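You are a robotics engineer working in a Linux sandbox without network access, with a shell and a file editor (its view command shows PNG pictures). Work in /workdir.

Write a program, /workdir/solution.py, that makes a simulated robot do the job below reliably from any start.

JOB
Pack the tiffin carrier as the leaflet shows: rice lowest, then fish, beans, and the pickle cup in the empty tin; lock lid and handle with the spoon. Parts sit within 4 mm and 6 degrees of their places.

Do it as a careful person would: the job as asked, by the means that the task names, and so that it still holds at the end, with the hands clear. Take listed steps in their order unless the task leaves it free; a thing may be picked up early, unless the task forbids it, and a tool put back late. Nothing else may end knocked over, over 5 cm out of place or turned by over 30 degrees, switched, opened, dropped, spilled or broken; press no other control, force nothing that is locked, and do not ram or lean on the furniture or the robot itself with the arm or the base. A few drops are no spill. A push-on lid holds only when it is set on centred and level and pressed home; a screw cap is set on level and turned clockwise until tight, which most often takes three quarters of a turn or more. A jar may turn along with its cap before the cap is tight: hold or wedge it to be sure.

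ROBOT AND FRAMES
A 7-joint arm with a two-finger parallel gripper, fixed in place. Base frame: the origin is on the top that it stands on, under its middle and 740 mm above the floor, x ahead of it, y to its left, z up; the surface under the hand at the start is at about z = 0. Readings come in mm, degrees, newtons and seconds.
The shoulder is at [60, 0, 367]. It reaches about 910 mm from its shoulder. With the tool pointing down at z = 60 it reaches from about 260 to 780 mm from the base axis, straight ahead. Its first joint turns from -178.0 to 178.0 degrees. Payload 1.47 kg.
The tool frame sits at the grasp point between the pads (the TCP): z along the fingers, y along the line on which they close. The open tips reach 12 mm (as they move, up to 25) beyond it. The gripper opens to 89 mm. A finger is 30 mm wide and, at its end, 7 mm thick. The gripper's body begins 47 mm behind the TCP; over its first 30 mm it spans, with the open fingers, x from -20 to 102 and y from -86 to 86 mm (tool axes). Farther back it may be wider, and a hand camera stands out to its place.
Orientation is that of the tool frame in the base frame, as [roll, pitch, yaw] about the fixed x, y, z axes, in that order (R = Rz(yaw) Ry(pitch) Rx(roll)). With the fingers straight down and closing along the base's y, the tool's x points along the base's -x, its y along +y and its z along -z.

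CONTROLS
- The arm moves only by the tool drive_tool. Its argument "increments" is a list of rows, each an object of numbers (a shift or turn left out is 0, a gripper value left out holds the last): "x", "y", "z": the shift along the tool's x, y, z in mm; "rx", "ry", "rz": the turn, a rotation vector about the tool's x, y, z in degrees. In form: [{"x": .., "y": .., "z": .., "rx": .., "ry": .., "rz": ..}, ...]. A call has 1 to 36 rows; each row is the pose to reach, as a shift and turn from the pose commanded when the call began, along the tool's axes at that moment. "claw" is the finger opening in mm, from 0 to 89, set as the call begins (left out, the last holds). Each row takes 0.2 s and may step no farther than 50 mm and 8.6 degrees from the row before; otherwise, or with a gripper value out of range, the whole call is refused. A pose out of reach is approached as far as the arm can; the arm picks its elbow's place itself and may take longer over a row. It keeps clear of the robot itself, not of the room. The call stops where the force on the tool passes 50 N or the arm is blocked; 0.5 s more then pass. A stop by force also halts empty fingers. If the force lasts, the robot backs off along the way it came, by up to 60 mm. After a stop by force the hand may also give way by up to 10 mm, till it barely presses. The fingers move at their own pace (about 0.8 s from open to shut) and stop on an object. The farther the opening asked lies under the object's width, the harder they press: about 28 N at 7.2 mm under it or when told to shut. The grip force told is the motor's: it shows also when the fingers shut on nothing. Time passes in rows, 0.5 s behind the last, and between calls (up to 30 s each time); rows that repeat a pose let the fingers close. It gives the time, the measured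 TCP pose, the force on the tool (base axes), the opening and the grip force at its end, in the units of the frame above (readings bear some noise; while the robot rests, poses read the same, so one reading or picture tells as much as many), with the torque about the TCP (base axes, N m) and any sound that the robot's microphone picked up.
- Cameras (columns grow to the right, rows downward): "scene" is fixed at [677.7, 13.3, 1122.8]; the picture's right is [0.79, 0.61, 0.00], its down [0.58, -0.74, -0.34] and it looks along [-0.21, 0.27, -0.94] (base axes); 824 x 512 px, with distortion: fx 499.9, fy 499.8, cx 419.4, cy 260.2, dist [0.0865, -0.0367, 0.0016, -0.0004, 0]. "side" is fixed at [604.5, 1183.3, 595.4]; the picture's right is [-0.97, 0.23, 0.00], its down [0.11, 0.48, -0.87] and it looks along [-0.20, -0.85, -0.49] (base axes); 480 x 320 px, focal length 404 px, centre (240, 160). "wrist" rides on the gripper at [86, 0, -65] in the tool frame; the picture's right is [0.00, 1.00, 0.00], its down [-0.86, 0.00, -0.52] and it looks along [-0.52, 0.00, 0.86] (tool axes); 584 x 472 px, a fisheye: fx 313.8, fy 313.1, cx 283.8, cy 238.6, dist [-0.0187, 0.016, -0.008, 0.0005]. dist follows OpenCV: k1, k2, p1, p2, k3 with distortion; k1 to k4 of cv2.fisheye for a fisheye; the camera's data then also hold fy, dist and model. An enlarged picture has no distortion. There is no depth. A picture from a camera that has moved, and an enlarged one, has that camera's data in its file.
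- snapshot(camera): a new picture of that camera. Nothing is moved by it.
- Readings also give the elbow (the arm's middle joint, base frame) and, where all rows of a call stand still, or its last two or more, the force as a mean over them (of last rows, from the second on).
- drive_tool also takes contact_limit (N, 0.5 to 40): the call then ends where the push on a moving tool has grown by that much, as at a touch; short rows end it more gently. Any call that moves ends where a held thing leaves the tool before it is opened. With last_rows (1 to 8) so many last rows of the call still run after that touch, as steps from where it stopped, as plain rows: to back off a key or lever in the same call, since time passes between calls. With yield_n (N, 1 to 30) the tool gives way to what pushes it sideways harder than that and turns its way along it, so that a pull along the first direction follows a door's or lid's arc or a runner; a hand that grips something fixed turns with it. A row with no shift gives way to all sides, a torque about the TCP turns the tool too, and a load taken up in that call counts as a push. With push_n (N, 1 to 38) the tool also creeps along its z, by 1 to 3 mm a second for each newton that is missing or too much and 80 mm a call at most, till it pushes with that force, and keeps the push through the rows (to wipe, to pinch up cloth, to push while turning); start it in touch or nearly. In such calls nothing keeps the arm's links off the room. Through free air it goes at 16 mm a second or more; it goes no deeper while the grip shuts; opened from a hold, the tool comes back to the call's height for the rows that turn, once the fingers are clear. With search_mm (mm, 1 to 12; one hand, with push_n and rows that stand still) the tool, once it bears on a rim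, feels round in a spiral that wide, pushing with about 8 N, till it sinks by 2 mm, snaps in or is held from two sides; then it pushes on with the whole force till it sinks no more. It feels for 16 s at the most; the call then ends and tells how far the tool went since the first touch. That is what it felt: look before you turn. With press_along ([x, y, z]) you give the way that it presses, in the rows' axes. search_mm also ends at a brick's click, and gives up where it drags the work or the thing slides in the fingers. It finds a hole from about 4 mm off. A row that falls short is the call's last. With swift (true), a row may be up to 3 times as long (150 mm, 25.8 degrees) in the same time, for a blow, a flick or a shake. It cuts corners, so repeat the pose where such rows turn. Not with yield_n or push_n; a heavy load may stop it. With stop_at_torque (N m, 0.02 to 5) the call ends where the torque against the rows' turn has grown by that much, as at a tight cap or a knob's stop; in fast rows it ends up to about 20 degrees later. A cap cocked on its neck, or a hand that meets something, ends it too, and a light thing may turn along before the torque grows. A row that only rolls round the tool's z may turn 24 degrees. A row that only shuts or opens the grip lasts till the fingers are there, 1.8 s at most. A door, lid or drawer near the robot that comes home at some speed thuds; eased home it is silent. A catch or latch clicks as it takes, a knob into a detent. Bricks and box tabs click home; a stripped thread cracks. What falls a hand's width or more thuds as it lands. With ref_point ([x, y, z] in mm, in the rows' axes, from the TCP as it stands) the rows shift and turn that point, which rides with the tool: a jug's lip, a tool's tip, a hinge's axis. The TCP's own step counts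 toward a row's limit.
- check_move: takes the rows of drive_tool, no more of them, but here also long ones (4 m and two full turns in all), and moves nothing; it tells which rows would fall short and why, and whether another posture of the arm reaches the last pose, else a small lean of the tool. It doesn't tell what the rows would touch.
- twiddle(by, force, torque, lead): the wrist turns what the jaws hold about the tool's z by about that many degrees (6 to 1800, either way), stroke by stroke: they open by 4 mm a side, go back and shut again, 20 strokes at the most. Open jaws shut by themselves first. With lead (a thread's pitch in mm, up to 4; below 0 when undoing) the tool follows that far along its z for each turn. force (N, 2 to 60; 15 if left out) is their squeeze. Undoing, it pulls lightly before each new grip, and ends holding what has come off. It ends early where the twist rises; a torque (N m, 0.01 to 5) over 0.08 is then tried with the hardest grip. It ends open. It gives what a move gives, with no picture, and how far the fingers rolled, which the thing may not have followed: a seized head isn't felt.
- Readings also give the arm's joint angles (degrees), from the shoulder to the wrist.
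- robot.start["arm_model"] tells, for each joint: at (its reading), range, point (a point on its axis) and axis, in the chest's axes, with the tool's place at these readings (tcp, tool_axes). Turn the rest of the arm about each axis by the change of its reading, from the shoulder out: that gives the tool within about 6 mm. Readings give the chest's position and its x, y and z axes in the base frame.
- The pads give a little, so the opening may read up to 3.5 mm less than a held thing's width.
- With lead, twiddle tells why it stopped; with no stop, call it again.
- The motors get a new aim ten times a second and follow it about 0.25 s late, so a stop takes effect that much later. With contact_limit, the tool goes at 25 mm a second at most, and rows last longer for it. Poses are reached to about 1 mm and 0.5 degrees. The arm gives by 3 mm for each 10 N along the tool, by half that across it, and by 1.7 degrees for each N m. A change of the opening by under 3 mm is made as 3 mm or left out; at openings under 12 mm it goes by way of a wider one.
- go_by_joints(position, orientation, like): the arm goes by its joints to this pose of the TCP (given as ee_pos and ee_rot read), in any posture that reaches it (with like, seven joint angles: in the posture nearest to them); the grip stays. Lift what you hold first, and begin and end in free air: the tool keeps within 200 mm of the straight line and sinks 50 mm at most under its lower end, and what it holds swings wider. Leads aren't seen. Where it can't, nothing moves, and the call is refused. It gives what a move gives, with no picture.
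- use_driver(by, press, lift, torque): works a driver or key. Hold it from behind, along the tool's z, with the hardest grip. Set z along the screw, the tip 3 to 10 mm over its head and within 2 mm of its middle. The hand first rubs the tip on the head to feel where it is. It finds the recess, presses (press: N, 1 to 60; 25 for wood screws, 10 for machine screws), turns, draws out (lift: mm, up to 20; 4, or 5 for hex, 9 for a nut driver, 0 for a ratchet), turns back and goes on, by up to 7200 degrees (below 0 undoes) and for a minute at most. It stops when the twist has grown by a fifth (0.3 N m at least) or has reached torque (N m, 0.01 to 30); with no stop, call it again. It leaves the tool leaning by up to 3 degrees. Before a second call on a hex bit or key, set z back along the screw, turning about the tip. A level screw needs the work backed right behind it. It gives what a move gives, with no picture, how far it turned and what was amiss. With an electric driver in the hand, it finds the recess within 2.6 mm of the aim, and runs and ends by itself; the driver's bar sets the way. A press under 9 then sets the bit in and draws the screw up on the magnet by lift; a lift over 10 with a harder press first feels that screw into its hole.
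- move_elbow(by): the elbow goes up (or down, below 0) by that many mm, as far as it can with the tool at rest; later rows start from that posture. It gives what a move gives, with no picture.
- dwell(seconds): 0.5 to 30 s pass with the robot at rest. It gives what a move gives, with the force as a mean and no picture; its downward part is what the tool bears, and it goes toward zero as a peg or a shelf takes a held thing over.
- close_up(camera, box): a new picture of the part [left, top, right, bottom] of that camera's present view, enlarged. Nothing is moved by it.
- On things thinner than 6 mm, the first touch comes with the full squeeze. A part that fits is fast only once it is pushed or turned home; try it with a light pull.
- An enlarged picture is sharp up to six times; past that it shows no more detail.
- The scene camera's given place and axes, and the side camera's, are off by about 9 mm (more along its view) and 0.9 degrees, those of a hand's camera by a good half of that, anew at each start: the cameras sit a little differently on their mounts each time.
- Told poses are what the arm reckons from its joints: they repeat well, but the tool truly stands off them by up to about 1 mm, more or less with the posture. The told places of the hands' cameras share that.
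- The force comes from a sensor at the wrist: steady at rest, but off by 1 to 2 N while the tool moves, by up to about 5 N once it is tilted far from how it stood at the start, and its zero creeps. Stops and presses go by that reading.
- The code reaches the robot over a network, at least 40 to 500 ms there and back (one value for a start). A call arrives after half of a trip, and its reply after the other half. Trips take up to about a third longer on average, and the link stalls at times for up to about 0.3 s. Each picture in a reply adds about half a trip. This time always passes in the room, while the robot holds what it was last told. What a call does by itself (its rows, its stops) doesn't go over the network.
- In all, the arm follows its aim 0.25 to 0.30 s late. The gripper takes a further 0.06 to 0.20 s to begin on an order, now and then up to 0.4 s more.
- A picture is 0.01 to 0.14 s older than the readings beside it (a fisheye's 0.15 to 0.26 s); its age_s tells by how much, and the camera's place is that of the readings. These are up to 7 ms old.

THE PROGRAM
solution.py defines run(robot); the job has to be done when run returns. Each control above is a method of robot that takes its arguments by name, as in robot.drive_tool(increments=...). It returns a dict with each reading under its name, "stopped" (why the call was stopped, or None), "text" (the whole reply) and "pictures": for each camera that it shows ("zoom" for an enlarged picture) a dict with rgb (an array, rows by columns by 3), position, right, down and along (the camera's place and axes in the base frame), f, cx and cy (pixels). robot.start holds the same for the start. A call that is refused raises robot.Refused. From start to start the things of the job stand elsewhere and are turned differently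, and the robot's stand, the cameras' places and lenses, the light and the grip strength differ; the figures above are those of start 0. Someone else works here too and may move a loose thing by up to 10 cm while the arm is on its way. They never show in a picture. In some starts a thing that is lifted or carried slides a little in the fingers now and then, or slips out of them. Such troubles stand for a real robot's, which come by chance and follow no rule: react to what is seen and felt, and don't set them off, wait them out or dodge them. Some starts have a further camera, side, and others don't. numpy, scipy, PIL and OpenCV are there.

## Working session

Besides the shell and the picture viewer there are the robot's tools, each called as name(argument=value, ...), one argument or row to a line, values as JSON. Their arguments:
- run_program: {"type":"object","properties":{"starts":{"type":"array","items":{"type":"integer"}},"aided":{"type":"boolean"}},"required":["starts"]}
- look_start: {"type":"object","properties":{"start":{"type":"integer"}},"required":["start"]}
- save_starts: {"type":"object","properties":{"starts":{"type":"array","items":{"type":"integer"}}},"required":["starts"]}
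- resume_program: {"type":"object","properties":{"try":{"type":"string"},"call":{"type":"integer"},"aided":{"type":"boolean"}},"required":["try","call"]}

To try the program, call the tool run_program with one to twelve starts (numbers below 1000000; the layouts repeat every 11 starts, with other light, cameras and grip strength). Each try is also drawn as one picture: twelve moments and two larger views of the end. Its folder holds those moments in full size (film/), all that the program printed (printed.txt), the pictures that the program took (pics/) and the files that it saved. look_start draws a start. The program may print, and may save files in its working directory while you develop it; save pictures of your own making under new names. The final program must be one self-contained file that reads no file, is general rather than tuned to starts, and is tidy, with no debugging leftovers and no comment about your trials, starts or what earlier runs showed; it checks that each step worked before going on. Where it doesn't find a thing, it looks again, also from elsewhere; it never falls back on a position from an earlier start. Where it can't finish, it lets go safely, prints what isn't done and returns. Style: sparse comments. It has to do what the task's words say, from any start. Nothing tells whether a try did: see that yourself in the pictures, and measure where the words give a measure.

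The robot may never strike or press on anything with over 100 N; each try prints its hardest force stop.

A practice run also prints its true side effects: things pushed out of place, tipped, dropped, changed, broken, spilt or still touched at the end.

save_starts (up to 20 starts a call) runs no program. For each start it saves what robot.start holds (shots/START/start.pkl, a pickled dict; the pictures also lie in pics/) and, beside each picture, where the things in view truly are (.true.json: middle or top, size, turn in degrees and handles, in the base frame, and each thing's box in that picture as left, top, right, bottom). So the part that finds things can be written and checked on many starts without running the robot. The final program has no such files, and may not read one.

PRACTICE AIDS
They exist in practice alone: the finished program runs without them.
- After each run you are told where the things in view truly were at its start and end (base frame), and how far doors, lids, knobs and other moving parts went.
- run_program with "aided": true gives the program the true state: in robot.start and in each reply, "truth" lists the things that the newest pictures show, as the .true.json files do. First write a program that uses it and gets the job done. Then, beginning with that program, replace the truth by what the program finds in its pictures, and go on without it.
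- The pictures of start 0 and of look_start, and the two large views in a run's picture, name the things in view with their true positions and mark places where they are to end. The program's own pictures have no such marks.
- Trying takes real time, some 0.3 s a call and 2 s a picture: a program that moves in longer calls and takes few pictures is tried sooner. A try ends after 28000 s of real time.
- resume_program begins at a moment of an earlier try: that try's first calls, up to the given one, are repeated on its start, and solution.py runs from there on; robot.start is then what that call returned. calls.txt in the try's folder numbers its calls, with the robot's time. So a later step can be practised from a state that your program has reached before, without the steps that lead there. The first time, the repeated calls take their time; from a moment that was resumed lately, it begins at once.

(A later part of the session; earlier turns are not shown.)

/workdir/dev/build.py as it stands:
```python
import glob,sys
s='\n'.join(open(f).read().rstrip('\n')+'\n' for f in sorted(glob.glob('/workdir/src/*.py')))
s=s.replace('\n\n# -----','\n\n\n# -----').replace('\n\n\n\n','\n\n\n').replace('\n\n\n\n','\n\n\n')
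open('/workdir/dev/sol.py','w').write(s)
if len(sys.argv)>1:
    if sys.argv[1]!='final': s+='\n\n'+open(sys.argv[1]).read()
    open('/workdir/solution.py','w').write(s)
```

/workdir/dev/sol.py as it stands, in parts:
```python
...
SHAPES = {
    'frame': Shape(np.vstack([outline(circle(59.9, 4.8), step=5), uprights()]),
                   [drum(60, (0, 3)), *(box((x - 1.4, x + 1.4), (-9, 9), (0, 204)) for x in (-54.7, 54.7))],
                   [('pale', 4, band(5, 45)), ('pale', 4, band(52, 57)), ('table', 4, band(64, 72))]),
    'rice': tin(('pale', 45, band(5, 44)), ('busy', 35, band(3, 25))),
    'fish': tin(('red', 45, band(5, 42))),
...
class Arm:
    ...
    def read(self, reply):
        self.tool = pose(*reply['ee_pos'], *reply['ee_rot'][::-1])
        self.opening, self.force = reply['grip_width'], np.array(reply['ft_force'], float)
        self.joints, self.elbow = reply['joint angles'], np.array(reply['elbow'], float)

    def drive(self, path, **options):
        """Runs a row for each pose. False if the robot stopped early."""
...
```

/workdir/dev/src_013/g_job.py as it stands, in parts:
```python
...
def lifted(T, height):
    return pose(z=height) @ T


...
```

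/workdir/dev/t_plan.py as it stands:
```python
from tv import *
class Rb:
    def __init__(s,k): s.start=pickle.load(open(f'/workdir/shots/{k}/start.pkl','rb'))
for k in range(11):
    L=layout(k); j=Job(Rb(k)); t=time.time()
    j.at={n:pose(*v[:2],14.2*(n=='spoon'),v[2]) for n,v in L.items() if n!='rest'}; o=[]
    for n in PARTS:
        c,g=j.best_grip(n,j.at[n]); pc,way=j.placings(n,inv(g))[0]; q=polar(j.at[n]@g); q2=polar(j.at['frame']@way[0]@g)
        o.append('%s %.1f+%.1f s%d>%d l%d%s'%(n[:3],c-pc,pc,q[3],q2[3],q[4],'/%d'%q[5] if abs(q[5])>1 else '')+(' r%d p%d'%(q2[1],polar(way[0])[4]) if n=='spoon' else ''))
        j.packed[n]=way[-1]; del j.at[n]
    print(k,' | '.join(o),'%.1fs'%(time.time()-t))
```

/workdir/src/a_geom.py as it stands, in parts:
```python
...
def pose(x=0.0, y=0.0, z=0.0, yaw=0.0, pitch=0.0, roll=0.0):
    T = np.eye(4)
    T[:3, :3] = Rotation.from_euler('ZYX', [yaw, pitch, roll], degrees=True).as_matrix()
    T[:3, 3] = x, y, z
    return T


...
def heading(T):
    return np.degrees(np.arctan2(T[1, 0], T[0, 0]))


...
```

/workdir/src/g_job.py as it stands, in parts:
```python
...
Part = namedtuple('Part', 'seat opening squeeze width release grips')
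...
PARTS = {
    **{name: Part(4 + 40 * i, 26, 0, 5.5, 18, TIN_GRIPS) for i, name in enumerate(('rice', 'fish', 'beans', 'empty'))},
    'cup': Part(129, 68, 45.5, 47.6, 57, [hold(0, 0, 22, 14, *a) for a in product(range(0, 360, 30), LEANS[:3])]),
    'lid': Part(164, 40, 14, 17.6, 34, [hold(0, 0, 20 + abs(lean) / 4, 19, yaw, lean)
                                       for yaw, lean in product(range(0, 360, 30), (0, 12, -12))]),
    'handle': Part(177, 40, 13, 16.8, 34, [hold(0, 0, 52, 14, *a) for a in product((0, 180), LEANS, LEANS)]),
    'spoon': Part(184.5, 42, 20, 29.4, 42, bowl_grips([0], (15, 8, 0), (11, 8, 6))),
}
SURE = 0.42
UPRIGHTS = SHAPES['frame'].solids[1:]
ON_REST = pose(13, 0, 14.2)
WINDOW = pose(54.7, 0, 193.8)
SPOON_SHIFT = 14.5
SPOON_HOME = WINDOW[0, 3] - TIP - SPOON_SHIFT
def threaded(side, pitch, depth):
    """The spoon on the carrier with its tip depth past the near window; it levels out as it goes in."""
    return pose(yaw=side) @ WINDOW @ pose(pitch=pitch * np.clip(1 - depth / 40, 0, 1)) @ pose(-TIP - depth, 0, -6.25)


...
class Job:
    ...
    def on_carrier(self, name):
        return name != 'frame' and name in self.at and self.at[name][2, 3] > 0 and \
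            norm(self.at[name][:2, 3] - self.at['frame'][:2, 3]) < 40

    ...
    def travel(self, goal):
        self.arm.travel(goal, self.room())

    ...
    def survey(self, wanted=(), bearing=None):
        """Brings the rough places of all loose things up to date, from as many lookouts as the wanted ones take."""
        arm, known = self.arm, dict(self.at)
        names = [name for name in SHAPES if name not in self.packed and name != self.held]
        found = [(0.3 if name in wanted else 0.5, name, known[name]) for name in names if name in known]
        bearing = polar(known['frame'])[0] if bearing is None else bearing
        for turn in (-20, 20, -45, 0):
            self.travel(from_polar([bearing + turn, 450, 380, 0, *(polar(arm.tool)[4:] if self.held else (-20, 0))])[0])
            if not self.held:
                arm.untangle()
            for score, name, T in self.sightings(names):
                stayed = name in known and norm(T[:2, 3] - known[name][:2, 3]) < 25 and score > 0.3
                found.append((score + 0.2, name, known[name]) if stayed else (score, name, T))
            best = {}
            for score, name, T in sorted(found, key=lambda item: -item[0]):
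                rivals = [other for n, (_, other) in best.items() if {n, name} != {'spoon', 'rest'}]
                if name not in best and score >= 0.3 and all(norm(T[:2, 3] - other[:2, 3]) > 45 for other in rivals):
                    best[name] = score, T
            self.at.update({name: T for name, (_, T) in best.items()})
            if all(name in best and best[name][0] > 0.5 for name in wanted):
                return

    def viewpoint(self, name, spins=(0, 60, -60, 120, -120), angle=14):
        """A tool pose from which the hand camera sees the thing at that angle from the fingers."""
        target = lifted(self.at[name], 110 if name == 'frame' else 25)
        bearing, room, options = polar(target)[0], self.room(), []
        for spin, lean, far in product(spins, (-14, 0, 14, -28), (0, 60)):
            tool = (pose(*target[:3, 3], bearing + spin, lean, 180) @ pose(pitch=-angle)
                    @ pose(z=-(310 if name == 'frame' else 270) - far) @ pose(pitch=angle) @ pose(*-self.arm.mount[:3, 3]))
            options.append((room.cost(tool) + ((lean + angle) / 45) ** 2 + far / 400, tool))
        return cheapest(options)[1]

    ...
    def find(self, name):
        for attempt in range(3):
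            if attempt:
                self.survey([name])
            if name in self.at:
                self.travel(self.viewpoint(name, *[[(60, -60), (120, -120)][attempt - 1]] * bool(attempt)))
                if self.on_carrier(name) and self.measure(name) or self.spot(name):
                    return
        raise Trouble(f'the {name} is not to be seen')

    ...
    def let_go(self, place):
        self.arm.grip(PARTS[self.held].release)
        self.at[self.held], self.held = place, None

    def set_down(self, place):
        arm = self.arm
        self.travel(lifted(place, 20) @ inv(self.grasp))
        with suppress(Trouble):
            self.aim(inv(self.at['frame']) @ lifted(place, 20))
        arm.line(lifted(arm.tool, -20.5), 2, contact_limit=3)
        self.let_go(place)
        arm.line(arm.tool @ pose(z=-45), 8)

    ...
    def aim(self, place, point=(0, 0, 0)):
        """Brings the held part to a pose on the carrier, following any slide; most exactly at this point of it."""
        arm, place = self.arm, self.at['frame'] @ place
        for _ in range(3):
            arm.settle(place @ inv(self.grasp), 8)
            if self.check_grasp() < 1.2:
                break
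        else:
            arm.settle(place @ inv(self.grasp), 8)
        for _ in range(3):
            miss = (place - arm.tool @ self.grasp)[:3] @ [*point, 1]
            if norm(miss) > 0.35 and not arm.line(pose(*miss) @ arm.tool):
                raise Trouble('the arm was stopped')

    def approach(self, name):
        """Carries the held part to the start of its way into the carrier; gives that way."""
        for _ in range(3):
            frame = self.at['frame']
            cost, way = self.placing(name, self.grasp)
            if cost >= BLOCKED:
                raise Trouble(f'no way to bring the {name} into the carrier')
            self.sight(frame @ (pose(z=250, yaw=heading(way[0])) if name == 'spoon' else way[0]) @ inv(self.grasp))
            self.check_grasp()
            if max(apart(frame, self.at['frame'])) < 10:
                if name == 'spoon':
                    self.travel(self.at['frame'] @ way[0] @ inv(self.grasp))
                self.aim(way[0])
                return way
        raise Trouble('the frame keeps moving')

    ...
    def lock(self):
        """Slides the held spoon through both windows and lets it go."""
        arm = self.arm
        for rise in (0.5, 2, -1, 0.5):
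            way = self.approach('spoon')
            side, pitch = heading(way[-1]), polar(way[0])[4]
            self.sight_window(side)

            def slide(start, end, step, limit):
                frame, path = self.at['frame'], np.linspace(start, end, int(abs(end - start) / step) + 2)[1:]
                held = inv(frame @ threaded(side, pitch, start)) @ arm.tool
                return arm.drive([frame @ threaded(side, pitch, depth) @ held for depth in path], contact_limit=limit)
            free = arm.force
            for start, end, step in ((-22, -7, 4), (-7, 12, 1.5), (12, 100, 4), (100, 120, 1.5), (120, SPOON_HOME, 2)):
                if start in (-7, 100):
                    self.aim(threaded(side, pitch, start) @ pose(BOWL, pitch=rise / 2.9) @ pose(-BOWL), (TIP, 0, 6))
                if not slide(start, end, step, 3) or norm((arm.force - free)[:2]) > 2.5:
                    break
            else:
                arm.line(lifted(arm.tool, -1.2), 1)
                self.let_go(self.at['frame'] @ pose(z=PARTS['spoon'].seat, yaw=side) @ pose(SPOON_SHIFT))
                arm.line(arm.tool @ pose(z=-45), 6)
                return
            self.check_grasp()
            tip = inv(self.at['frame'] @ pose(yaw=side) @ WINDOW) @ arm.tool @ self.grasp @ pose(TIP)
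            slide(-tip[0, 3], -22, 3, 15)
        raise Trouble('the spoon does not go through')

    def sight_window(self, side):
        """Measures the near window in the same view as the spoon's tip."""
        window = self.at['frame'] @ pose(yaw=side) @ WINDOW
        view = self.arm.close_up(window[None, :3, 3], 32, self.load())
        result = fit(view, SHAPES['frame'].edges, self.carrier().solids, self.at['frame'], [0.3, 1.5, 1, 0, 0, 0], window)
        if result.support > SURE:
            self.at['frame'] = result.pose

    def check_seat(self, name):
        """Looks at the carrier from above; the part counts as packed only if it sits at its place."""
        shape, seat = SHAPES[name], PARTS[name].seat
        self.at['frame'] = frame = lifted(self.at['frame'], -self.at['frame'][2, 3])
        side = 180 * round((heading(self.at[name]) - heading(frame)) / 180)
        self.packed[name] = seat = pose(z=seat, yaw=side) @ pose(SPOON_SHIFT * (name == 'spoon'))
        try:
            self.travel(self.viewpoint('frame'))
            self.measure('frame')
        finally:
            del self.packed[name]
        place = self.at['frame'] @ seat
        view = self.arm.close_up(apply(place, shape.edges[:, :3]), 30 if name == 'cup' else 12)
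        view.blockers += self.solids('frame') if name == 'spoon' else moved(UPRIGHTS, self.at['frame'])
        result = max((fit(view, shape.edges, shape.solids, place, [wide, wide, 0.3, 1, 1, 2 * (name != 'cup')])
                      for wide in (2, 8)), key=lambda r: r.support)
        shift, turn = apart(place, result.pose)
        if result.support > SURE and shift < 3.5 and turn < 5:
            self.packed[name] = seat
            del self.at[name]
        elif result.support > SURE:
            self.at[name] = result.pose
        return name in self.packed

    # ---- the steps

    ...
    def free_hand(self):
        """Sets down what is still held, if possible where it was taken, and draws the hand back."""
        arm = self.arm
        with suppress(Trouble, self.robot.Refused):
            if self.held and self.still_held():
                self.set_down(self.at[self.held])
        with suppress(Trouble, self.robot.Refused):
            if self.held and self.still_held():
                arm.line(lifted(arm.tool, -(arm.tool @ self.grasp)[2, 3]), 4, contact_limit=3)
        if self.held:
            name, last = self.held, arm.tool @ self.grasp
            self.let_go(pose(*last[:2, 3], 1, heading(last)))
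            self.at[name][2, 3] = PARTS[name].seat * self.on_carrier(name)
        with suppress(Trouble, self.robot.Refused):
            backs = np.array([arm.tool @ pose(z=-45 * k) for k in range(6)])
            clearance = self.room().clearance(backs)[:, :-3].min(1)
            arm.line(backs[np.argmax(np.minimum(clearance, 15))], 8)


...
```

```bash
cd /workdir; python3 - <<'E'
p='/workdir/src/g_job.py'; s=open(p).read()
def rep(a,b):
    global s
    assert s.count(a)==1,(a,s.count(a)); s=s.replace(a,b)
rep("Part(184.5,","Part(185,")
rep("""        return name != 'frame' and name in self.at and self.at[name][2, 3] > 0 and \\
            norm(self.at[name][:2, 3] - self.at['frame'][:2, 3]) < 40
""","""        return name in PARTS and name in self.at and norm(self.at[name][:2, 3] - self.at['frame'][:2, 3]) < 40
""")
rep("names = [name for name in SHAPES if name not in self.packed and name != self.held]","names = [name for name in SHAPES if name not in (*self.packed, self.held) and not self.on_carrier(name)]")
rep("def viewpoint(self, name, spins=(0, 60, -60, 120, -120), angle=14):","def viewpoint(self, name, spins=SPINS, angle=14):")
rep("SURE = 0.42\n","SURE = 0.42\nSPINS = (0, 60, -60, 120, -120)\n")
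rep("""        for attempt in range(3):
            if attempt:
                self.survey([name])
            if name in self.at:
                self.travel(self.viewpoint(name, *[[(60, -60), (120, -120)][attempt - 1]] * bool(attempt)))
""","""        for spins in (SPINS, SPINS[1:], SPINS[3:]):
            if spins != SPINS:
                self.survey([name])
            if name in self.at:
                self.travel(self.viewpoint(name, spins))
""")
rep("self.aim(inv(self.at['frame']) @ lifted(place, 20))","self.aim(lifted(place, 20))")
rep('''"""Brings the held part to a pose on the carrier, following any slide; most exactly at this point of it."""
        arm, place = self.arm, self.at['frame'] @ place''','''"""Brings the held part to a pose, following any slide in the fingers; most exactly at this point of it."""
        arm = self.arm''')
rep("self.aim(way[0])","self.aim(self.at['frame'] @ way[0])")
rep("""            self.sight_window(side)

            def slide(start, end, step, limit):
                frame, path = self.at['frame'], np.linspace(start, end, int(abs(end - start) / step) + 2)[1:]
                held = inv(frame @ threaded(side, pitch, start)) @ arm.tool
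                return arm.drive([frame @ threaded(side, pitch, depth) @ held for depth in path], contact_limit=limit)
            free = arm.force
""","""            self.sight_window(side)

            def spoon(depth):
                return self.at['frame'] @ threaded(side, pitch, depth)

            def slide(start, end, step, limit):
                force, held = arm.force, inv(spoon(start)) @ arm.tool
                path = [spoon(depth) @ held for depth in np.linspace(start, end, int(abs(end - start) / step) + 2)[1:]]
                return arm.drive(path, contact_limit=limit) and norm((arm.force - force)[:2]) < limit - 0.5
""")
rep("self.aim(threaded(side, pitch, start) @ pose","self.aim(spoon(start) @ pose")
rep("if not slide(start, end, step, 3) or norm((arm.force - free)[:2]) > 2.5:","if not slide(start, end, step, 3):")
rep("self.let_go(self.at['frame'] @ pose(z=PARTS['spoon'].seat, yaw=side) @ pose(SPOON_SHIFT))","self.let_go(spoon(SPOON_HOME))")
rep("""        if result.support > SURE and shift < 3.5 and turn < 5:
            self.packed[name] = seat
            del self.at[name]
        elif result.support > SURE:
            self.at[name] = result.pose
""","""        del self.at[name]
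        if result.support > SURE and shift < 3.5 and turn < 5:
            self.packed[name] = seat
        elif result.support > SURE:
            self.at[name] = result.pose
""")
rep("self.let_go(pose(*last[:2, 3], 1, heading(last)))","self.let_go(pose(*last[:2, 3], 0, heading(last)))")
open(p,'w').write(s)
E
python3 dev/build.py dev/dbg.py; cd dev; sed -i "s/ if n!='rest'//; s/j.placings(n,inv(g))\[0\]/j.placing(n,inv(g))/; s/14.2\*(n=='spoon'),v\[2\])/14.2*(n=='spoon'),v[2])/" t_plan.py; python3 t_plan.py
```

```text
0 ric 0.0+0.0 s54>-81 l0 | fis 0.0+0.0 s-3>-78 l0 | bea 0.0+0.0 s51>-78 l0 | emp 0.0+0.0 s51>-81 l0 | cup 0.0+0.0 s-3>-49 l0 | lid 0.3+0.0 s18>9 l11 | han 0.4+0.0 s-32>-80 l-13 | spo 0.0+0.0 s47>-50 l15 r492 p0 0.5s
1 ric 0.0+0.0 s-8>-43 l0 | fis 0.0+0.0 s18>-32 l0 | bea 0.0+0.0 s80>-32 l0 | emp 0.0+0.0 s-84>-32 l0 | cup 0.0+0.0 s10>-8 l0 | lid 0.0+0.0 s2>21 l0 | han 0.0+0.0 s-24>-38 l0 | spo 0.0+0.0 s57>-23 l15 r595 p0 0.5s
2 ric 0.0+0.0 s44>-84 l0 | fis 0.0+0.0 s48>-84 l0 | bea 0.4+0.0 s35>-83 l9 | emp 0.0+0.0 s21>-84 l0 | cup 0.0+0.0 s0>-54 l0 | lid 0.0+0.0 s4>35 l0 | han 0.4+0.0 s21>-84 l-13 | spo 0.0+0.0 s34>-53 l14 r478 p0 0.5s
3 ric 0.0+0.0 s-87>18 l0 | fis 0.2+0.0 s1>18 l0 | bea 0.3+0.0 s41>31 l9 | emp 0.0+0.0 s-67>18 l0 | cup 0.0+0.0 s4>-4 l0 | lid 0.3+0.0 s-7>54 l12 | han 0.0+0.0 s59>25 l0 | spo 0.0+0.0 s37>15 l14 r617 p0 0.5s
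4 ric 0.7+0.0 s27>-5 l0 | fis 54.0+0.0 s88>-5 l0 | bea 0.0+0.0 s-31>-15 l0 | emp 0.0+0.0 s14>-5 l0 | cup 0.0+0.0 s-78>-10 l0 | lid 0.3+0.0 s-36>19 l12 | han 0.0+0.0 s66>-10 l0 | spo 0.3+0.4 s4>-7 l0 r721 p-14 0.5s
5 ric 0.0+0.0 s0>20 l0 | fis 0.0+0.0 s-29>20 l0 | bea 0.1+0.0 s-108>20 l0 | emp 0.0+0.0 s-82>20 l0 | cup 0.0+0.0 s-1>-2 l0 | lid 0.3+0.0 s-51>27 l12 | han 0.5+0.0 s51>27 l-14/-14 | spo 0.0+0.0 s44>16 l14 r621 p0 0.5s
6 ric 0.0+0.0 s-88>-26 l0 | fis 0.0+0.0 s64>-26 l0 | bea 0.0+0.0 s67>-26 l0 | emp 0.0+0.0 s9>-26 l0 | cup 0.0+0.0 s4>-2 l0 | lid 0.3+0.0 s3>27 l12 | han 0.4+0.0 s-38>-32 l-13 | spo 0.6+0.0 s55>-20 l8 r633 p0 0.5s
7 ric 0.0+0.0 s-58>-62 l0 | fis 0.0+0.0 s-21>-62 l0 | bea 0.4+0.0 s29>-54 l9 | emp 0.0+0.0 s65>-62 l0 | cup 0.0+0.0 s-5>-29 l0 | lid 0.3+0.0 s-10>0 l12 | han 0.4+0.1 s-59>-58 l0/14 | spo 0.6+0.0 s32>-35 l14 r526 p0 0.5s
8 ric 0.0+0.0 s35>-39 l0 | fis 0.0+0.0 s30>-39 l0 | bea 0.0+0.0 s54>-39 l0 | emp 0.0+0.0 s1>-39 l0 | cup 0.0+0.0 s-14>-14 l0 | lid 0.0+0.0 s-32>15 l0 | han 0.9+0.0 s-3>-44 l-27 | spo 0.3+0.0 s26>-28 l0 r643 p0 0.5s
9 ric 0.0+0.0 s11>-35 l0 | fis 0.0+0.0 s25>-35 l0 | bea 0.1+0.0 s-114>-46 l0 | emp 0.0+0.0 s24>-35 l0 | cup 0.0+0.0 s-6>-11 l0 | lid 0.0+0.0 s6>-11 l0 | han 0.4+0.0 s-75>-41 l0/14 | spo 0.0+0.0 s44>-25 l15 r591 p0 0.5s
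10 ric 0.0+0.0 s29>77 l0 | fis 0.0+0.0 s44>77 l0 | bea 0.1+0.1 s-93>-102 l0 | emp 0.0+0.0 s46>77 l0 | cup 0.0+0.0 s-10>46 l0 | lid 0.0+0.0 s10>-43 l0 | han 0.4+0.0 s-63>76 l0/14 | spo 0.0+0.0 s60>45 l15 r476 p0 0.5s
```

run_program(
  starts=[0,1,2,3,4,5,6,7,8,9,10],
  aided=true,
)

```text
start 0: the program ran to its end; ended at 1383 s after 501 calls; force stops 0; side effects: none; picture: runs/015_start0/film.png
truly, at the start (base frame, mm): carrier frame middle [347.0, 258.0, 106.0], turned -38.0 degrees; rice tin middle [556.0, 8.0, 23.0], turned 59.0 degrees; chilli fish tin middle [497.0, 540.0, 23.0], turned -136.0 degrees; bean tin middle [283.0, 82.0, 23.0], turned 65.0 degrees; empty tin middle [268.0, 480.0, 23.0], turned -59.0 degrees; pickle cup middle [407.0, 66.0, 15.0], turned -23.0 degrees; carrier lid middle [266.0, -117.0, 13.0], turned 79.0 degrees; carrying handle middle [263.0, 713.0, 30.0], turned 42.0 degrees; locking spoon middle [519.0, 228.0, 19.0], turned 80.0 degrees; spoon rest middle [517.0, 216.0, 10.0], turned 80.0 degrees
truly, at the end (base frame, mm): carrier frame middle [347.0, 258.0, 106.0], turned -38.0 degrees; rice tin middle [347.0, 259.0, 27.0], turned -38.0 degrees; chilli fish tin middle [348.0, 258.0, 67.0], turned 142.0 degrees; bean tin middle [347.0, 258.0, 107.0], turned -38.0 degrees; empty tin middle [347.0, 259.0, 147.0], turned 142.0 degrees; pickle cup middle [348.0, 258.0, 144.0], turned -28.0 degrees; carrier lid middle [266.0, -117.0, 13.0], turned 79.0 degrees; carrying handle middle [263.0, 713.0, 30.0], turned 42.0 degrees; locking spoon middle [519.0, 228.0, 19.0], turned 80.0 degrees
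Trouble: the fish slipped out.
Trouble: the arm was stopped.
Trouble: the frame is not to be seen.
Trouble: the frame is not to be seen.
Trouble: the frame is not to be seen.
Trouble: the arm was stopped.
Trouble: the lid is out of reach.
Trouble: the lid is out of reach.
Trouble: the lid is out of reach.
Trouble: the lid is out of reach.
Trouble: the lid is out of reach.
Not done (the lid is out of reach): lid, handle, spoon

start 1: the program ran to its end; ended at 1233 s after 424 calls; force stops 0; side effects: none; picture: runs/015_start1/film.png
truly, at the start (base frame, mm): carrier frame middle [442.0, -19.0, 106.0], turned -41.0 degrees; rice tin middle [382.0, -203.0, 23.0], turned 146.0 degrees; chilli fish tin middle [682.0, 58.0, 23.0], turned 20.0 degrees; bean tin middle [259.0, -111.0, 23.0], turned 49.0 degrees; empty tin middle [532.0, 160.0, 23.0], turned -66.0 degrees; pickle cup middle [318.0, -296.0, 15.0], turned -68.0 degrees; carrier lid middle [151.0, -312.0, 13.0], turned -131.0 degrees; carrying handle middle [676.0, 308.0, 30.0], turned -178.0 degrees; locking spoon middle [557.0, -99.0, 19.0], turned 53.0 degrees; spoon rest middle [549.0, -109.0, 10.0], turned 53.0 degrees
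truly, at the end (base frame, mm): carrier frame middle [488.0, 69.0, 106.0], turned -37.0 degrees; rice tin middle [489.0, 70.0, 27.0], turned 143.0 degrees; chilli fish tin middle [488.0, 70.0, 67.0], turned -37.0 degrees; bean tin middle [488.0, 70.0, 107.0], turned -37.0 degrees; empty tin middle [485.0, 68.0, 149.0], turned -37.0 degrees; pickle cup middle [502.0, 83.0, 144.0], turned -12.0 degrees; carrier lid middle [73.0, -405.0, 13.0], turned 67.0 degrees; carrying handle middle [676.0, 308.0, 30.0], turned -178.0 degrees; locking spoon middle [557.0, -99.0, 19.0], turned 53.0 degrees
Trouble: the arm was stopped.
Trouble: the frame is not to be seen.
Trouble: the arm was stopped.
Trouble: the arm was stopped.
Trouble: the frame is not to be seen.
Trouble: the arm was stopped.
Not done (the arm was stopped): lid, handle, spoon

start 2: the program ran to its end; ended at 957 s after 384 calls; force stops 0; side effects: none; picture: runs/015_start2/film.png
truly, at the start (base frame, mm): carrier frame middle [423.0, 133.0, 106.0], turned -64.0 degrees; rice tin middle [403.0, -111.0, 23.0], turned 32.0 degrees; chilli fish tin middle [750.0, 219.0, 23.0], turned 69.0 degrees; bean tin middle [240.0, 75.0, 23.0], turned 47.0 degrees; empty tin middle [586.0, 258.0, 23.0], turned -128.0 degrees; pickle cup middle [295.0, -322.0, 15.0], turned -143.0 degrees; carrier lid middle [227.0, -198.0, 13.0], turned 15.0 degrees; carrying handle middle [661.0, 400.0, 30.0], turned 55.0 degrees; locking spoon middle [558.0, -8.0, 19.0], turned 38.0 degrees; spoon rest middle [548.0, -16.0, 10.0], turned 38.0 degrees; leaflet middle [377.0, 462.0, 133.0], turned 51.0 degrees
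truly, at the end (base frame, mm): carrier frame middle [423.0, 134.0, 106.0], turned -64.0 degrees; rice tin middle [423.0, 135.0, 27.0], turned -64.0 degrees; chilli fish tin middle [423.0, 134.0, 67.0], turned -64.0 degrees; bean tin middle [423.0, 135.0, 107.0], turned -64.0 degrees; empty tin middle [423.0, 135.0, 147.0], turned 116.0 degrees; pickle cup middle [310.0, -292.0, 15.0], turned -103.0 degrees; carrier lid middle [227.0, -198.0, 13.0], turned 15.0 degrees; carrying handle middle [661.0, 400.0, 30.0], turned 55.0 degrees; locking spoon middle [558.0, -8.0, 19.0], turned 38.0 degrees; spoon rest middle [548.0, -16.0, 10.0], turned 38.0 degrees
Trouble: the frame is not to be seen.
Trouble: the frame is not to be seen.
Trouble: the frame is not to be seen.
Trouble: the frame is not to be seen.
Trouble: the arm was stopped.
Not done (the arm was stopped): cup, lid, handle, spoon

start 3: the program ran to its end; ended at 878 s after 286 calls; force stops 0; side effects: none; picture: runs/015_start3/film.png
truly, at the start (base frame, mm): carrier frame middle [432.0, 105.0, 106.0], turned 41.0 degrees; rice tin middle [385.0, -80.0, 23.0], turned -101.0 degrees; chilli fish tin middle [703.0, 281.0, 23.0], turned -151.0 degrees; bean tin middle [236.0, 54.0, 23.0], turned 48.0 degrees; empty tin middle [512.0, 220.0, 23.0], turned -40.0 degrees; pickle cup middle [349.0, -281.0, 15.0], turned 140.0 degrees; carrier lid middle [181.0, -150.0, 13.0], turned 91.0 degrees; carrying handle middle [553.0, 407.0, 30.0], turned -81.0 degrees; locking spoon middle [617.0, 8.0, 19.0], turned 43.0 degrees; leaflet middle [315.0, 430.0, 133.0], turned 42.0 degrees
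truly, at the end (base frame, mm): carrier frame middle [432.0, 105.0, 106.0], turned 40.0 degrees; rice tin middle [431.0, 105.0, 27.0], turned 40.0 degrees; chilli fish tin middle [431.0, 105.0, 67.0], turned -140.0 degrees; bean tin middle [431.0, 105.0, 107.0], turned 41.0 degrees; empty tin middle [433.0, 105.0, 147.0], turned 40.0 degrees; pickle cup middle [430.0, 105.0, 144.0], turned -180.0 degrees; carrier lid middle [181.0, -150.0, 13.0], turned 91.0 degrees; carrying handle middle [553.0, 407.0, 30.0], turned -81.0 degrees; locking spoon middle [617.0, 8.0, 19.0], turned 43.0 degrees
Trouble: the lid is out of reach.
Trouble: the lid is out of reach.
Trouble: the lid is out of reach.
Trouble: the lid is out of reach.
Trouble: the lid is out of reach.
Not done (the lid is out of reach): lid, handle, spoon

start 4: the program ran to its end; ended at 1073 s after 447 calls; force stops 0; side effects: none; picture: runs/015_start4/film.png
truly, at the start (base frame, mm): carrier frame middle [489.0, -241.0, 106.0], turned 140.0 degrees; rice tin middle [183.0, -179.0, 23.0], turned 141.0 degrees; chilli fish tin middle [705.0, -524.0, 23.0], turned -131.0 degrees; bean tin middle [410.0, -92.0, 23.0], turned 140.0 degrees; empty tin middle [629.0, -368.0, 23.0], turned 158.0 degrees; pickle cup middle [358.0, -270.0, 15.0], turned 119.0 degrees; carrier lid middle [257.0, 84.0, 13.0], turned -44.0 degrees; carrying handle middle [493.0, -460.0, 30.0], turned 20.0 degrees; locking spoon middle [287.0, -376.0, 19.0], turned -54.0 degrees; spoon rest middle [280.0, -366.0, 10.0], turned -54.0 degrees
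truly, at the end (base frame, mm): carrier frame middle [489.0, -241.0, 106.0], turned 140.0 degrees; rice tin middle [489.0, -241.0, 27.0], turned 140.0 degrees; chilli fish tin middle [490.0, -241.0, 67.0], turned -40.0 degrees; bean tin middle [489.0, -241.0, 107.0], turned 140.0 degrees; empty tin middle [489.0, -241.0, 147.0], turned 139.0 degrees; pickle cup middle [490.0, -241.0, 144.0], turned -161.0 degrees; carrier lid middle [489.0, -242.0, 177.0], turned 139.0 degrees; carrying handle middle [489.0, -241.0, 207.0], turned -40.0 degrees; locking spoon middle [501.0, -252.0, 190.0], turned -40.0 degrees; spoon rest middle [280.0, -366.0, 10.0], turned -54.0 degrees; leaflet middle [786.0, -114.0, 133.0], turned -35.0 degrees
The carrier is packed and locked.

start 5: the program ran to its end; ended at 981 s after 365 calls; force stops 0; side effects: none; picture: runs/015_start5/film.png
truly, at the start (base frame, mm): carrier frame middle [354.0, 261.0, 106.0], turned -111.0 degrees; rice tin middle [453.0, 60.0, 23.0], turned -164.0 degrees; chilli fish tin middle [453.0, 456.0, 23.0], turned -156.0 degrees; bean tin middle [274.0, 75.0, 23.0], turned -93.0 degrees; empty tin middle [251.0, 471.0, 23.0], turned 166.0 degrees; pickle cup middle [506.0, -92.0, 15.0], turned 167.0 degrees; carrier lid middle [239.0, -129.0, 13.0], turned 92.0 degrees; carrying handle middle [442.0, 650.0, 30.0], turned -69.0 degrees; locking spoon middle [485.0, 264.0, 19.0], turned 83.0 degrees; leaflet middle [16.0, 477.0, 133.0], turned 88.0 degrees
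truly, at the end (base frame, mm): carrier frame middle [355.0, 261.0, 106.0], turned -111.0 degrees; rice tin middle [354.0, 261.0, 27.0], turned -112.0 degrees; chilli fish tin middle [356.0, 261.0, 67.0], turned -112.0 degrees; bean tin middle [355.0, 261.0, 107.0], turned 69.0 degrees; empty tin middle [356.0, 261.0, 147.0], turned -111.0 degrees; pickle cup middle [511.0, -92.0, 15.0], turned 170.0 degrees; carrier lid middle [239.0, -129.0, 13.0], turned 92.0 degrees; carrying handle middle [442.0, 650.0, 30.0], turned -69.0 degrees; locking spoon middle [485.0, 264.0, 19.0], turned 83.0 degrees; spoon rest middle [483.0, 252.0, 10.0], turned 83.0 degrees
Trouble: the cup slipped out.
Trouble: the frame is not to be seen.
Trouble: the frame is not to be seen.
Trouble: the frame is not to be seen.
Trouble: the frame is not to be seen.
Not done (the frame is not to be seen): cup, lid, handle, spoon

start 6: the program ran to its end; ended at 971 s after 367 calls; force stops 0; side effects: none; picture: runs/015_start6/film.png
truly, at the start (base frame, mm): carrier frame middle [469.0, 60.0, 106.0], turned -24.0 degrees; rice tin middle [403.0, -206.0, 23.0], turned -120.0 degrees; chilli fish tin middle [659.0, 136.0, 23.0], turned 75.0 degrees; bean tin middle [281.0, -44.0, 23.0], turned 52.0 degrees; empty tin middle [552.0, 250.0, 23.0], turned 32.0 degrees; pickle cup middle [215.0, -336.0, 15.0], turned 119.0 degrees; carrier lid middle [131.0, -180.0, 13.0], turned 55.0 degrees; carrying handle middle [727.0, 319.0, 30.0], turned -13.0 degrees; locking spoon middle [553.0, -68.0, 19.0], turned 55.0 degrees; leaflet middle [259.0, 329.0, 133.0], turned 62.0 degrees
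truly, at the end (base frame, mm): carrier frame middle [469.0, 60.0, 106.0], turned -24.0 degrees; rice tin middle [469.0, 60.0, 27.0], turned -23.0 degrees; chilli fish tin middle [469.0, 60.0, 67.0], turned -24.0 degrees; bean tin middle [470.0, 61.0, 107.0], turned -24.0 degrees; empty tin middle [470.0, 61.0, 147.0], turned -23.0 degrees; pickle cup middle [469.0, 59.0, 144.0], turned -180.0 degrees; carrier lid middle [471.0, 60.0, 177.0], turned 157.0 degrees; carrying handle middle [469.0, 61.0, 207.0], turned -23.0 degrees; locking spoon middle [484.0, 53.0, 190.0], turned -24.0 degrees; spoon rest middle [546.0, -78.0, 10.0], turned 55.0 degrees
Trouble: the beans slipped out.
The carrier is packed and locked.

start 7: the program ran to its end; ended at 848 s after 364 calls; force stops 0; side effects: none; picture: runs/015_start7/film.png
truly, at the start (base frame, mm): carrier frame middle [243.0, 305.0, 106.0], turned -180.0 degrees; rice tin middle [481.0, 11.0, 23.0], turned 126.0 degrees; chilli fish tin middle [435.0, 470.0, 23.0], turned 34.0 degrees; bean tin middle [205.0, 116.0, 23.0], turned 55.0 degrees; empty tin middle [252.0, 489.0, 23.0], turned 136.0 degrees; pickle cup middle [366.0, -161.0, 15.0], turned -33.0 degrees; carrier lid middle [249.0, -116.0, 13.0], turned 78.0 degrees; carrying handle middle [216.0, 726.0, 30.0], turned 18.0 degrees; locking spoon middle [356.0, 237.0, 19.0], turned 77.0 degrees; leaflet middle [22.0, 476.0, 133.0], turned 95.0 degrees
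truly, at the end (base frame, mm): carrier frame middle [243.0, 305.0, 106.0], turned -180.0 degrees; rice tin middle [244.0, 307.0, 27.0], turned 180.0 degrees; chilli fish tin middle [243.0, 306.0, 67.0], turned 0.0 degrees; bean tin middle [243.0, 305.0, 107.0], turned 0.0 degrees; empty tin middle [244.0, 306.0, 147.0], turned 0.0 degrees; pickle cup middle [245.0, 305.0, 144.0], turned 67.0 degrees; carrier lid middle [244.0, 305.0, 177.0], turned -180.0 degrees; carrying handle middle [243.0, 306.0, 207.0], turned 0.0 degrees; locking spoon middle [260.0, 304.0, 190.0], turned 0.0 degrees; spoon rest middle [354.0, 225.0, 10.0], turned 77.0 degrees; leaflet middle [22.0, 476.0, 133.0], turned 95.0 degrees
Trouble: the arm was stopped.
The carrier is packed and locked.

start 8: the program ran to its end; ended at 363 s after 115 calls; force stops 0; side effects: none; picture: runs/015_start8/film.png
truly, at the start (base frame, mm): carrier frame middle [481.0, -152.0, 106.0], turned -64.0 degrees; rice tin middle [264.0, -346.0, 23.0], turned 150.0 degrees; chilli fish tin middle [616.0, -299.0, 23.0], turned 179.0 degrees; bean tin middle [283.0, -178.0, 23.0], turned 10.0 degrees; empty tin middle [658.0, -127.0, 23.0], turned -15.0 degrees; pickle cup middle [97.0, -410.0, 15.0], turned -9.0 degrees; carrier lid middle [56.0, -308.0, 13.0], turned -3.0 degrees; carrying handle middle [808.0, -288.0, 30.0], turned 155.0 degrees; locking spoon middle [522.0, -415.0, 19.0], turned -12.0 degrees; leaflet middle [620.0, 97.0, 133.0], turned 13.0 degrees
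truly, at the end (base frame, mm): carrier frame middle [481.0, -152.0, 106.0], turned -64.0 degrees; rice tin middle [264.0, -346.0, 23.0], turned 150.0 degrees; chilli fish tin middle [616.0, -299.0, 23.0], turned 179.0 degrees; bean tin middle [283.0, -178.0, 23.0], turned 10.0 degrees; empty tin middle [658.0, -127.0, 23.0], turned -15.0 degrees; pickle cup middle [97.0, -410.0, 15.0], turned -9.0 degrees; carrier lid middle [56.0, -308.0, 13.0], turned -3.0 degrees; carrying handle middle [808.0, -288.0, 30.0], turned 155.0 degrees; locking spoon middle [522.0, -415.0, 19.0], turned -12.0 degrees; leaflet middle [620.0, 97.0, 133.0], turned 13.0 degrees
Trouble: the frame is not to be seen.
Trouble: the frame is not to be seen.
Trouble: the frame is not to be seen.
Trouble: the frame is not to be seen.
Trouble: the frame is not to be seen.
Not done (the frame is not to be seen): rice, fish, beans, empty, cup, lid, handle, spoon

start 9: the program ran to its end; ended at 1062 s after 412 calls; force stops 0; side effects: none; picture: runs/015_start9/film.png
truly, at the start (base frame, mm): carrier frame middle [442.0, 45.0, 106.0], turned -35.0 degrees; rice tin middle [336.0, -207.0, 23.0], turned -33.0 degrees; chilli fish tin middle [670.0, 80.0, 23.0], turned -151.0 degrees; bean tin middle [294.0, -34.0, 23.0], turned -128.0 degrees; empty tin middle [565.0, 172.0, 23.0], turned 39.0 degrees; pickle cup middle [304.0, -380.0, 15.0], turned 86.0 degrees; carrier lid middle [164.0, -337.0, 13.0], turned 84.0 degrees; carrying handle middle [771.0, 171.0, 30.0], turned 118.0 degrees; locking spoon middle [522.0, -75.0, 19.0], turned 42.0 degrees; spoon rest middle [513.0, -83.0, 10.0], turned 42.0 degrees
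truly, at the end (base frame, mm): carrier frame middle [442.0, 45.0, 106.0], turned -35.0 degrees; rice tin middle [443.0, 45.0, 27.0], turned -36.0 degrees; chilli fish tin middle [443.0, 46.0, 67.0], turned 145.0 degrees; bean tin middle [443.0, 46.0, 107.0], turned -35.0 degrees; empty tin middle [444.0, 45.0, 147.0], turned -35.0 degrees; pickle cup middle [314.0, -388.0, 15.0], turned 85.0 degrees; carrier lid middle [164.0, -337.0, 13.0], turned 84.0 degrees; carrying handle middle [771.0, 171.0, 30.0], turned 118.0 degrees; locking spoon middle [522.0, -75.0, 19.0], turned 42.0 degrees; spoon rest middle [513.0, -83.0, 10.0], turned 42.0 degrees
Trouble: the frame is not to be seen.
Trouble: the frame is not to be seen.
Trouble: the frame is not to be seen.
Trouble: the frame is not to be seen.
Trouble: the frame is not to be seen.
Not done (the frame is not to be seen): cup, lid, handle, spoon

start 10: the program ran to its end; ended at 799 s after 355 calls; force stops 0; side effects: none; picture: runs/015_start10/film.png
truly, at the start (base frame, mm): carrier frame middle [369.0, 171.0, 106.0], turned -75.0 degrees; rice tin middle [521.0, -22.0, 23.0], turned -158.0 degrees; chilli fish tin middle [491.0, 418.0, 23.0], turned -95.0 degrees; bean tin middle [293.0, 18.0, 23.0], turned 90.0 degrees; empty tin middle [345.0, 362.0, 23.0], turned 94.0 degrees; pickle cup middle [549.0, -144.0, 15.0], turned 93.0 degrees; carrier lid middle [268.0, -167.0, 13.0], turned 92.0 degrees; carrying handle middle [482.0, 570.0, 30.0], turned -10.0 degrees; locking spoon middle [529.0, 232.0, 19.0], turned 94.0 degrees; spoon rest middle [530.0, 220.0, 10.0], turned 94.0 degrees
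truly, at the end (base frame, mm): carrier frame middle [369.0, 171.0, 106.0], turned -75.0 degrees; rice tin middle [369.0, 171.0, 27.0], turned 104.0 degrees; chilli fish tin middle [368.0, 170.0, 67.0], turned -75.0 degrees; bean tin middle [369.0, 171.0, 107.0], turned -76.0 degrees; empty tin middle [368.0, 171.0, 147.0], turned 105.0 degrees; pickle cup middle [369.0, 171.0, 144.0], turned -163.0 degrees; carrier lid middle [369.0, 172.0, 177.0], turned 105.0 degrees; carrying handle middle [369.0, 171.0, 207.0], turned 105.0 degrees; locking spoon middle [366.0, 186.0, 190.0], turned 105.0 degrees; spoon rest middle [530.0, 220.0, 10.0], turned 94.0 degrees; leaflet middle [148.0, 366.0, 133.0], turned 91.0 degrees
The carrier is packed and locked.
```

```bash
cd /workdir/runs; for s in 0 1 2 3 4 5 6 7 8 9 10; do echo "== $s"; grep -E "MOVED|WRONG|real time" 015_start$s/log.txt | cut -c1-170 | head -7; done; echo; head -24 015_start8/log.txt | cut -c1-220
```

```text
== 0
[199 494]   ** WRONG {'frame': ([330.0, -98.0], [347.0, 258.0])}
[221 547]   ** WRONG {'frame': ([330.0, -98.0], [347.0, 258.0])}
[229 574]   ** WRONG {'frame': ([330.0, -98.0], [347.0, 258.0])}
[249 628]   ** WRONG {'frame': ([330.0, -98.0], [347.0, 258.0])}
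[270 680]   ** WRONG {'frame': ([330.0, -98.0], [347.0, 258.0])}
[278 708]   ** WRONG {'frame': ([330.0, -98.0], [347.0, 258.0])}
[300 765]   ** WRONG {'frame': ([330.0, -98.0], [347.0, 258.0])}
== 1
[209 506]   ** WRONG {'frame': ([230.0, -304.0], [442.0, -19.0])}
[242 631]   ** WRONG {'frame': ([394.0, 112.0], [442.0, -19.0])}
[254 682]   ** WRONG {'frame': ([394.0, 112.0], [442.0, -19.0])}
[274 743]   ** WRONG {'frame': ([230.0, -310.0], [442.0, -19.0])}
[310 875]   ** WRONG {'frame': ([262.0, -408.0], [442.0, -19.0])}
[330 930]   ** WRONG {'frame': ([176.0, -356.0], [442.0, -19.0])}
[362 1044]   ** WRONG {'frame': ([394.0, 116.0], [442.0, -19.0])}
== 2
[161 404]   ** WRONG {'frame': ([290.0, -172.0], [423.0, 134.0])}
[183 459]   ** WRONG {'frame': ([290.0, -172.0], [423.0, 134.0])}
[191 487]   ** WRONG {'frame': ([290.0, -172.0], [423.0, 134.0])}
[214 538]   ** WRONG {'frame': ([290.0, -172.0], [423.0, 134.0])}
[236 590]   ** WRONG {'frame': ([290.0, -172.0], [423.0, 134.0])}
[244 614]   ** WRONG {'frame': ([290.0, -172.0], [423.0, 134.0])}
[264 661]   ** WRONG {'frame': ([290.0, -172.0], [423.0, 134.0])}
== 3
[193 494]   ** WRONG {'frame': ([266.0, -156.0], [432.0, 105.0])}
[200 522]   ** WRONG {'frame': ([266.0, -156.0], [432.0, 105.0])}
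[206 548]   ** WRONG {'frame': ([266.0, -156.0], [432.0, 105.0])}
[213 575]   ** WRONG {'frame': ([266.0, -156.0], [432.0, 105.0])}
[219 600]   ** WRONG {'frame': ([266.0, -156.0], [432.0, 105.0])}
[225 624]   ** WRONG {'frame': ([266.0, -156.0], [432.0, 105.0])}
[232 652]   ** WRONG {'frame': ([266.0, -156.0], [432.0, 105.0])}
== 4
[60 174]   ** WRONG {'frame': ([474.0, -264.0], [489.0, -240.0])}
[72 213]   ** MOVED fish ([705.0, -524.0], 0.0, -131.0, 0) -> ([618.0, -496.0], 0.0, -126.0, 0)
[76 221]   ** WRONG {'frame': ([474.0, -264.0], [489.0, -240.0])}
[222 558]   ** WRONG {'frame': ([284.0, -26.0], [489.0, -241.0])}
[447 1072] real time 1657
== 5
[169 438]   ** WRONG {'frame': ([290.0, -80.0], [355.0, 261.0])}
[190 492]   ** WRONG {'frame': ([290.0, -80.0], [355.0, 261.0])}
[198 519]   ** WRONG {'frame': ([290.0, -80.0], [355.0, 261.0])}
[218 572]   ** WRONG {'frame': ([290.0, -80.0], [355.0, 261.0])}
[239 626]   ** WRONG {'frame': ([290.0, -80.0], [355.0, 261.0])}
[247 655]   ** WRONG {'frame': ([290.0, -80.0], [355.0, 261.0])}
[266 706]   ** WRONG {'frame': ([290.0, -80.0], [355.0, 261.0])}
== 6
[367 970] real time 1435
== 7
[364 847] real time 1245
== 8
[115 362] real time 791
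== 9
[162 401]   ** WRONG {'frame': ([218.0, -332.0], [442.0, 45.0])}
[184 456]   ** WRONG {'frame': ([218.0, -332.0], [442.0, 45.0])}
[192 485]   ** WRONG {'frame': ([218.0, -332.0], [442.0, 45.0])}
[212 536]   ** WRONG {'frame': ([218.0, -332.0], [442.0, 45.0])}
[234 593]   ** WRONG {'frame': ([218.0, -332.0], [442.0, 45.0])}
[242 619]   ** WRONG {'frame': ([218.0, -332.0], [442.0, 45.0])}
[262 670]   ** WRONG {'frame': ([218.0, -332.0], [442.0, 45.0])}
== 10
[355 798] real time 1335

[3 8]    move_elbow [ 41. -18. -51. 120.  -4.  69. -76.]
[5 13] search v2 fisheye frame 0.77 rice 0.41 fish 0.67 beans 0.81 empty 0.70 cup 0.42 lid 0.31 handle 0.70 spoon 0.61 rest 0.32 leaflet 0.06
[6 13] search v3 radial frame 0.41 rice 0.85 fish 0.76 beans 0.43 empty 0.68 cup 0.94 lid 0.85 handle 0.82 spoon 0.94 rest 0.61 leaflet 0.22
[8 30] search v4 fisheye frame 0.80 rice 0.42 fish 0.43 beans 0.26 empty 0.59 cup 0.24 lid 0.37 handle 0.39 spoon 0.35 rest 0.28 leaflet 0.21
[9 30] search v5 radial frame 0.79 rice 0.85 fish 0.76 beans 0.86 empty 0.70 cup 0.94 lid 0.85 handle 0.82 spoon 0.94 rest 0.61 leaflet 0.35
[11 50]    go_by_joints [-86. -21.  20. 134.  11.  46.  -9.]
[12 50] search v6 fisheye frame 0.57 rice 0.62 fish 0.68 beans 0.77 empty 0.63 cup 0.91 lid 0.53 handle 0.75 spoon 0.88 rest 0.52 leaflet 0.03
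[13 50] search v7 radial frame 0.79 rice 0.75 fish 0.76 beans 0.77 empty 0.68 cup 0.85 lid 0.31 handle 0.82 spoon 0.94 rest 0.61 leaflet 0.36
[15 67] search v8 fisheye frame 0.83 rice 0.43 fish 0.47 beans 0.77 empty 0.73 cup 0.30 lid 0.35 handle 0.39 spoon 0.41 rest 0.28 leaflet 0.44
[16 67] search v9 radial frame 0.79 rice 0.85 fish 0.78 beans 0.85 empty 0.70 cup 0.94 lid 0.86 handle 0.81 spoon 0.94 rest 0.61 leaflet 0.22
[16 67] survey {'spoon': ([524.0, -422.0], -12), 'cup': ([112.0, -402.0], 0), 'lid': ([68.0, -302.0], 0), 'rice': ([270.0, -332.0], 0), 'handle': ([804.0, -294.0], 160), 'beans': ([286.0, -168.0], 0), 'frame': ([486.0, -
[18 81] search v10 fisheye frame 0.81
[19 81] measure frame v11 0.39 [ 481.4 -148.6    0.1  115. ] ([481.0, -152.0], 0.0, -64.0, 0)
[20 81] measure frame v12 0.21 [ 252.9 -347.7   -0.1   74.8] ([481.0, -152.0], 0.0, -64.0, 0)
[22 88] search v13 fisheye frame 0.76 rice 0.51 fish 0.67 beans 0.80 empty 0.67 cup 0.38 lid 0.32 handle 0.69 spoon 0.63 rest 0.32 leaflet 0.07
[23 88] search v14 radial frame 0.41 rice 0.85 fish 0.76 beans 0.38 empty 0.70 cup 0.94 lid 0.85 handle 0.82 spoon 0.94 rest 0.61 leaflet 0.22
[23 88] survey {}
[25 103] search v15 fisheye frame 0.80
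[26 103] measure frame v16 0.36 [ 477.5 -148.1   -0.1  115.1] ([481.0, -152.0], 0.0, -64.0, 0)
[27 103] measure frame v17 0.18 [ 661.4 -131.8   -0.    10.3] ([481.0, -152.0], 0.0, -64.0, 0)
[29 110] search v18 fisheye frame 0.76 rice 0.48 fish 0.66 beans 0.80 empty 0.67 cup 0.38 lid 0.32 handle 0.68 spoon 0.62 rest 0.31 leaflet 0.06
[30 110] search v19 radial frame 0.41 rice 0.85 fish 0.76 beans 0.39 empty 0.69 cup 0.94 lid 0.85 handle 0.82 spoon 0.94 rest 0.61 leaflet 0.24
[30 110] survey {}
[32 128]    move_elbow [-142.  -16.  128.  101.    1.   77.  126.]
```

```bash
cd /workdir/runs; grep -n -A14 -m1 "take cup" 015_start9/log.txt | cut -c1-200; grep -n -A8 -m1 "search.* lid 0...$" 015_start3/log.txt | cut -c1-260
```

```text
82:[166 418] take cup polar [-57.2 454.8  35.6  27.2  14.    0. ] grip [  2.9  -1.7  35.6 -30.   14.  180. ]
83-[169 428] measure cup v73 0.69 [ 304.5 -381.6    0.5    0. ] ([304.0, -380.0], 0.0, 86.0, 0)
84-[176 439] grasp cup v74 0.65 d=3.0 off [-2.7  0.2  1.2 -0.1  1.1  0. ] at [ 302.1 -381.    19.4   -0.1   -0.9   -0.9] ([304.0, -381.0], 20.0, 86.0, 0) F [-0.2 -0.3 -1.5] w 47.5
85-[178 446] measure frame v75 0.02 [ 215.5 -332.5    0.1   -0.4] ([442.0, 45.0], 0.0, -35.0, 0)
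86-[179 446] search v76 fisheye frame 0.27
87-[180 446] measure frame v77 0.07 [ 206.5 -348.    -0.1   36.8] ([442.0, 45.0], 0.0, -35.0, 0)
88-[181 446] measure frame v78 0.18 [  67.  -333.    -0.1   62. ] ([442.0, 45.0], 0.0, -35.0, 0)
89-[183 456] search v80 fisheye lid 0.22 handle 0.44 spoon 0.44 rest 0.23 leaflet 0.11
90-[184 456] search v82 radial lid 0.23 handle 0.86 spoon 0.89 rest 0.57 leaflet 0.35
91-[184 456] survey {}
92-[184 456]   ** WRONG {'frame': ([218.0, -332.0], [442.0, 45.0])}
93-[186 474] measure frame v83 0.02 [ 215.1 -332.2    0.2    0.9] ([442.0, 45.0], 0.0, -35.0, 0)
94-[187 474] search v84 fisheye frame 0.27
95-[188 474] measure frame v85 0.07 [ 205.9 -346.9   -0.    32.7] ([442.0, 45.0], 0.0, -35.0, 0)
96-[189 474] measure frame v86 0.20 [  66.2 -333.2   -0.1   62.8] ([442.0, 45.0], 0.0, -35.0, 0)
91:[196 515] search v77 fisheye lid 0.85
92-[197 515] measure lid v78 0.90 [ 181.6 -150.9    0.2   91. ] ([181.0, -150.0], 0.0, 91.0, 0)
93-[199 522] search v80 fisheye lid 0.52 handle 0.47 spoon 0.75 rest 0.34 leaflet 0.02
94-[200 522] search v82 radial lid 0.21 handle 0.93 spoon 0.92 rest 0.55 leaflet 0.68
95-[200 522] survey {}
96-[200 522]   ** WRONG {'frame': ([266.0, -156.0], [432.0, 105.0])}
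97-[202 540] search v83 fisheye lid 0.85
98-[203 540] measure lid v84 0.89 [ 181.9 -151.1    0.5   91. ] ([181.0, -150.0], 0.0, 91.0, 0)
99-[205 548] search v86 fisheye lid 0.51 handle 0.46 spoon 0.77 rest 0.35 leaflet 0.02
```

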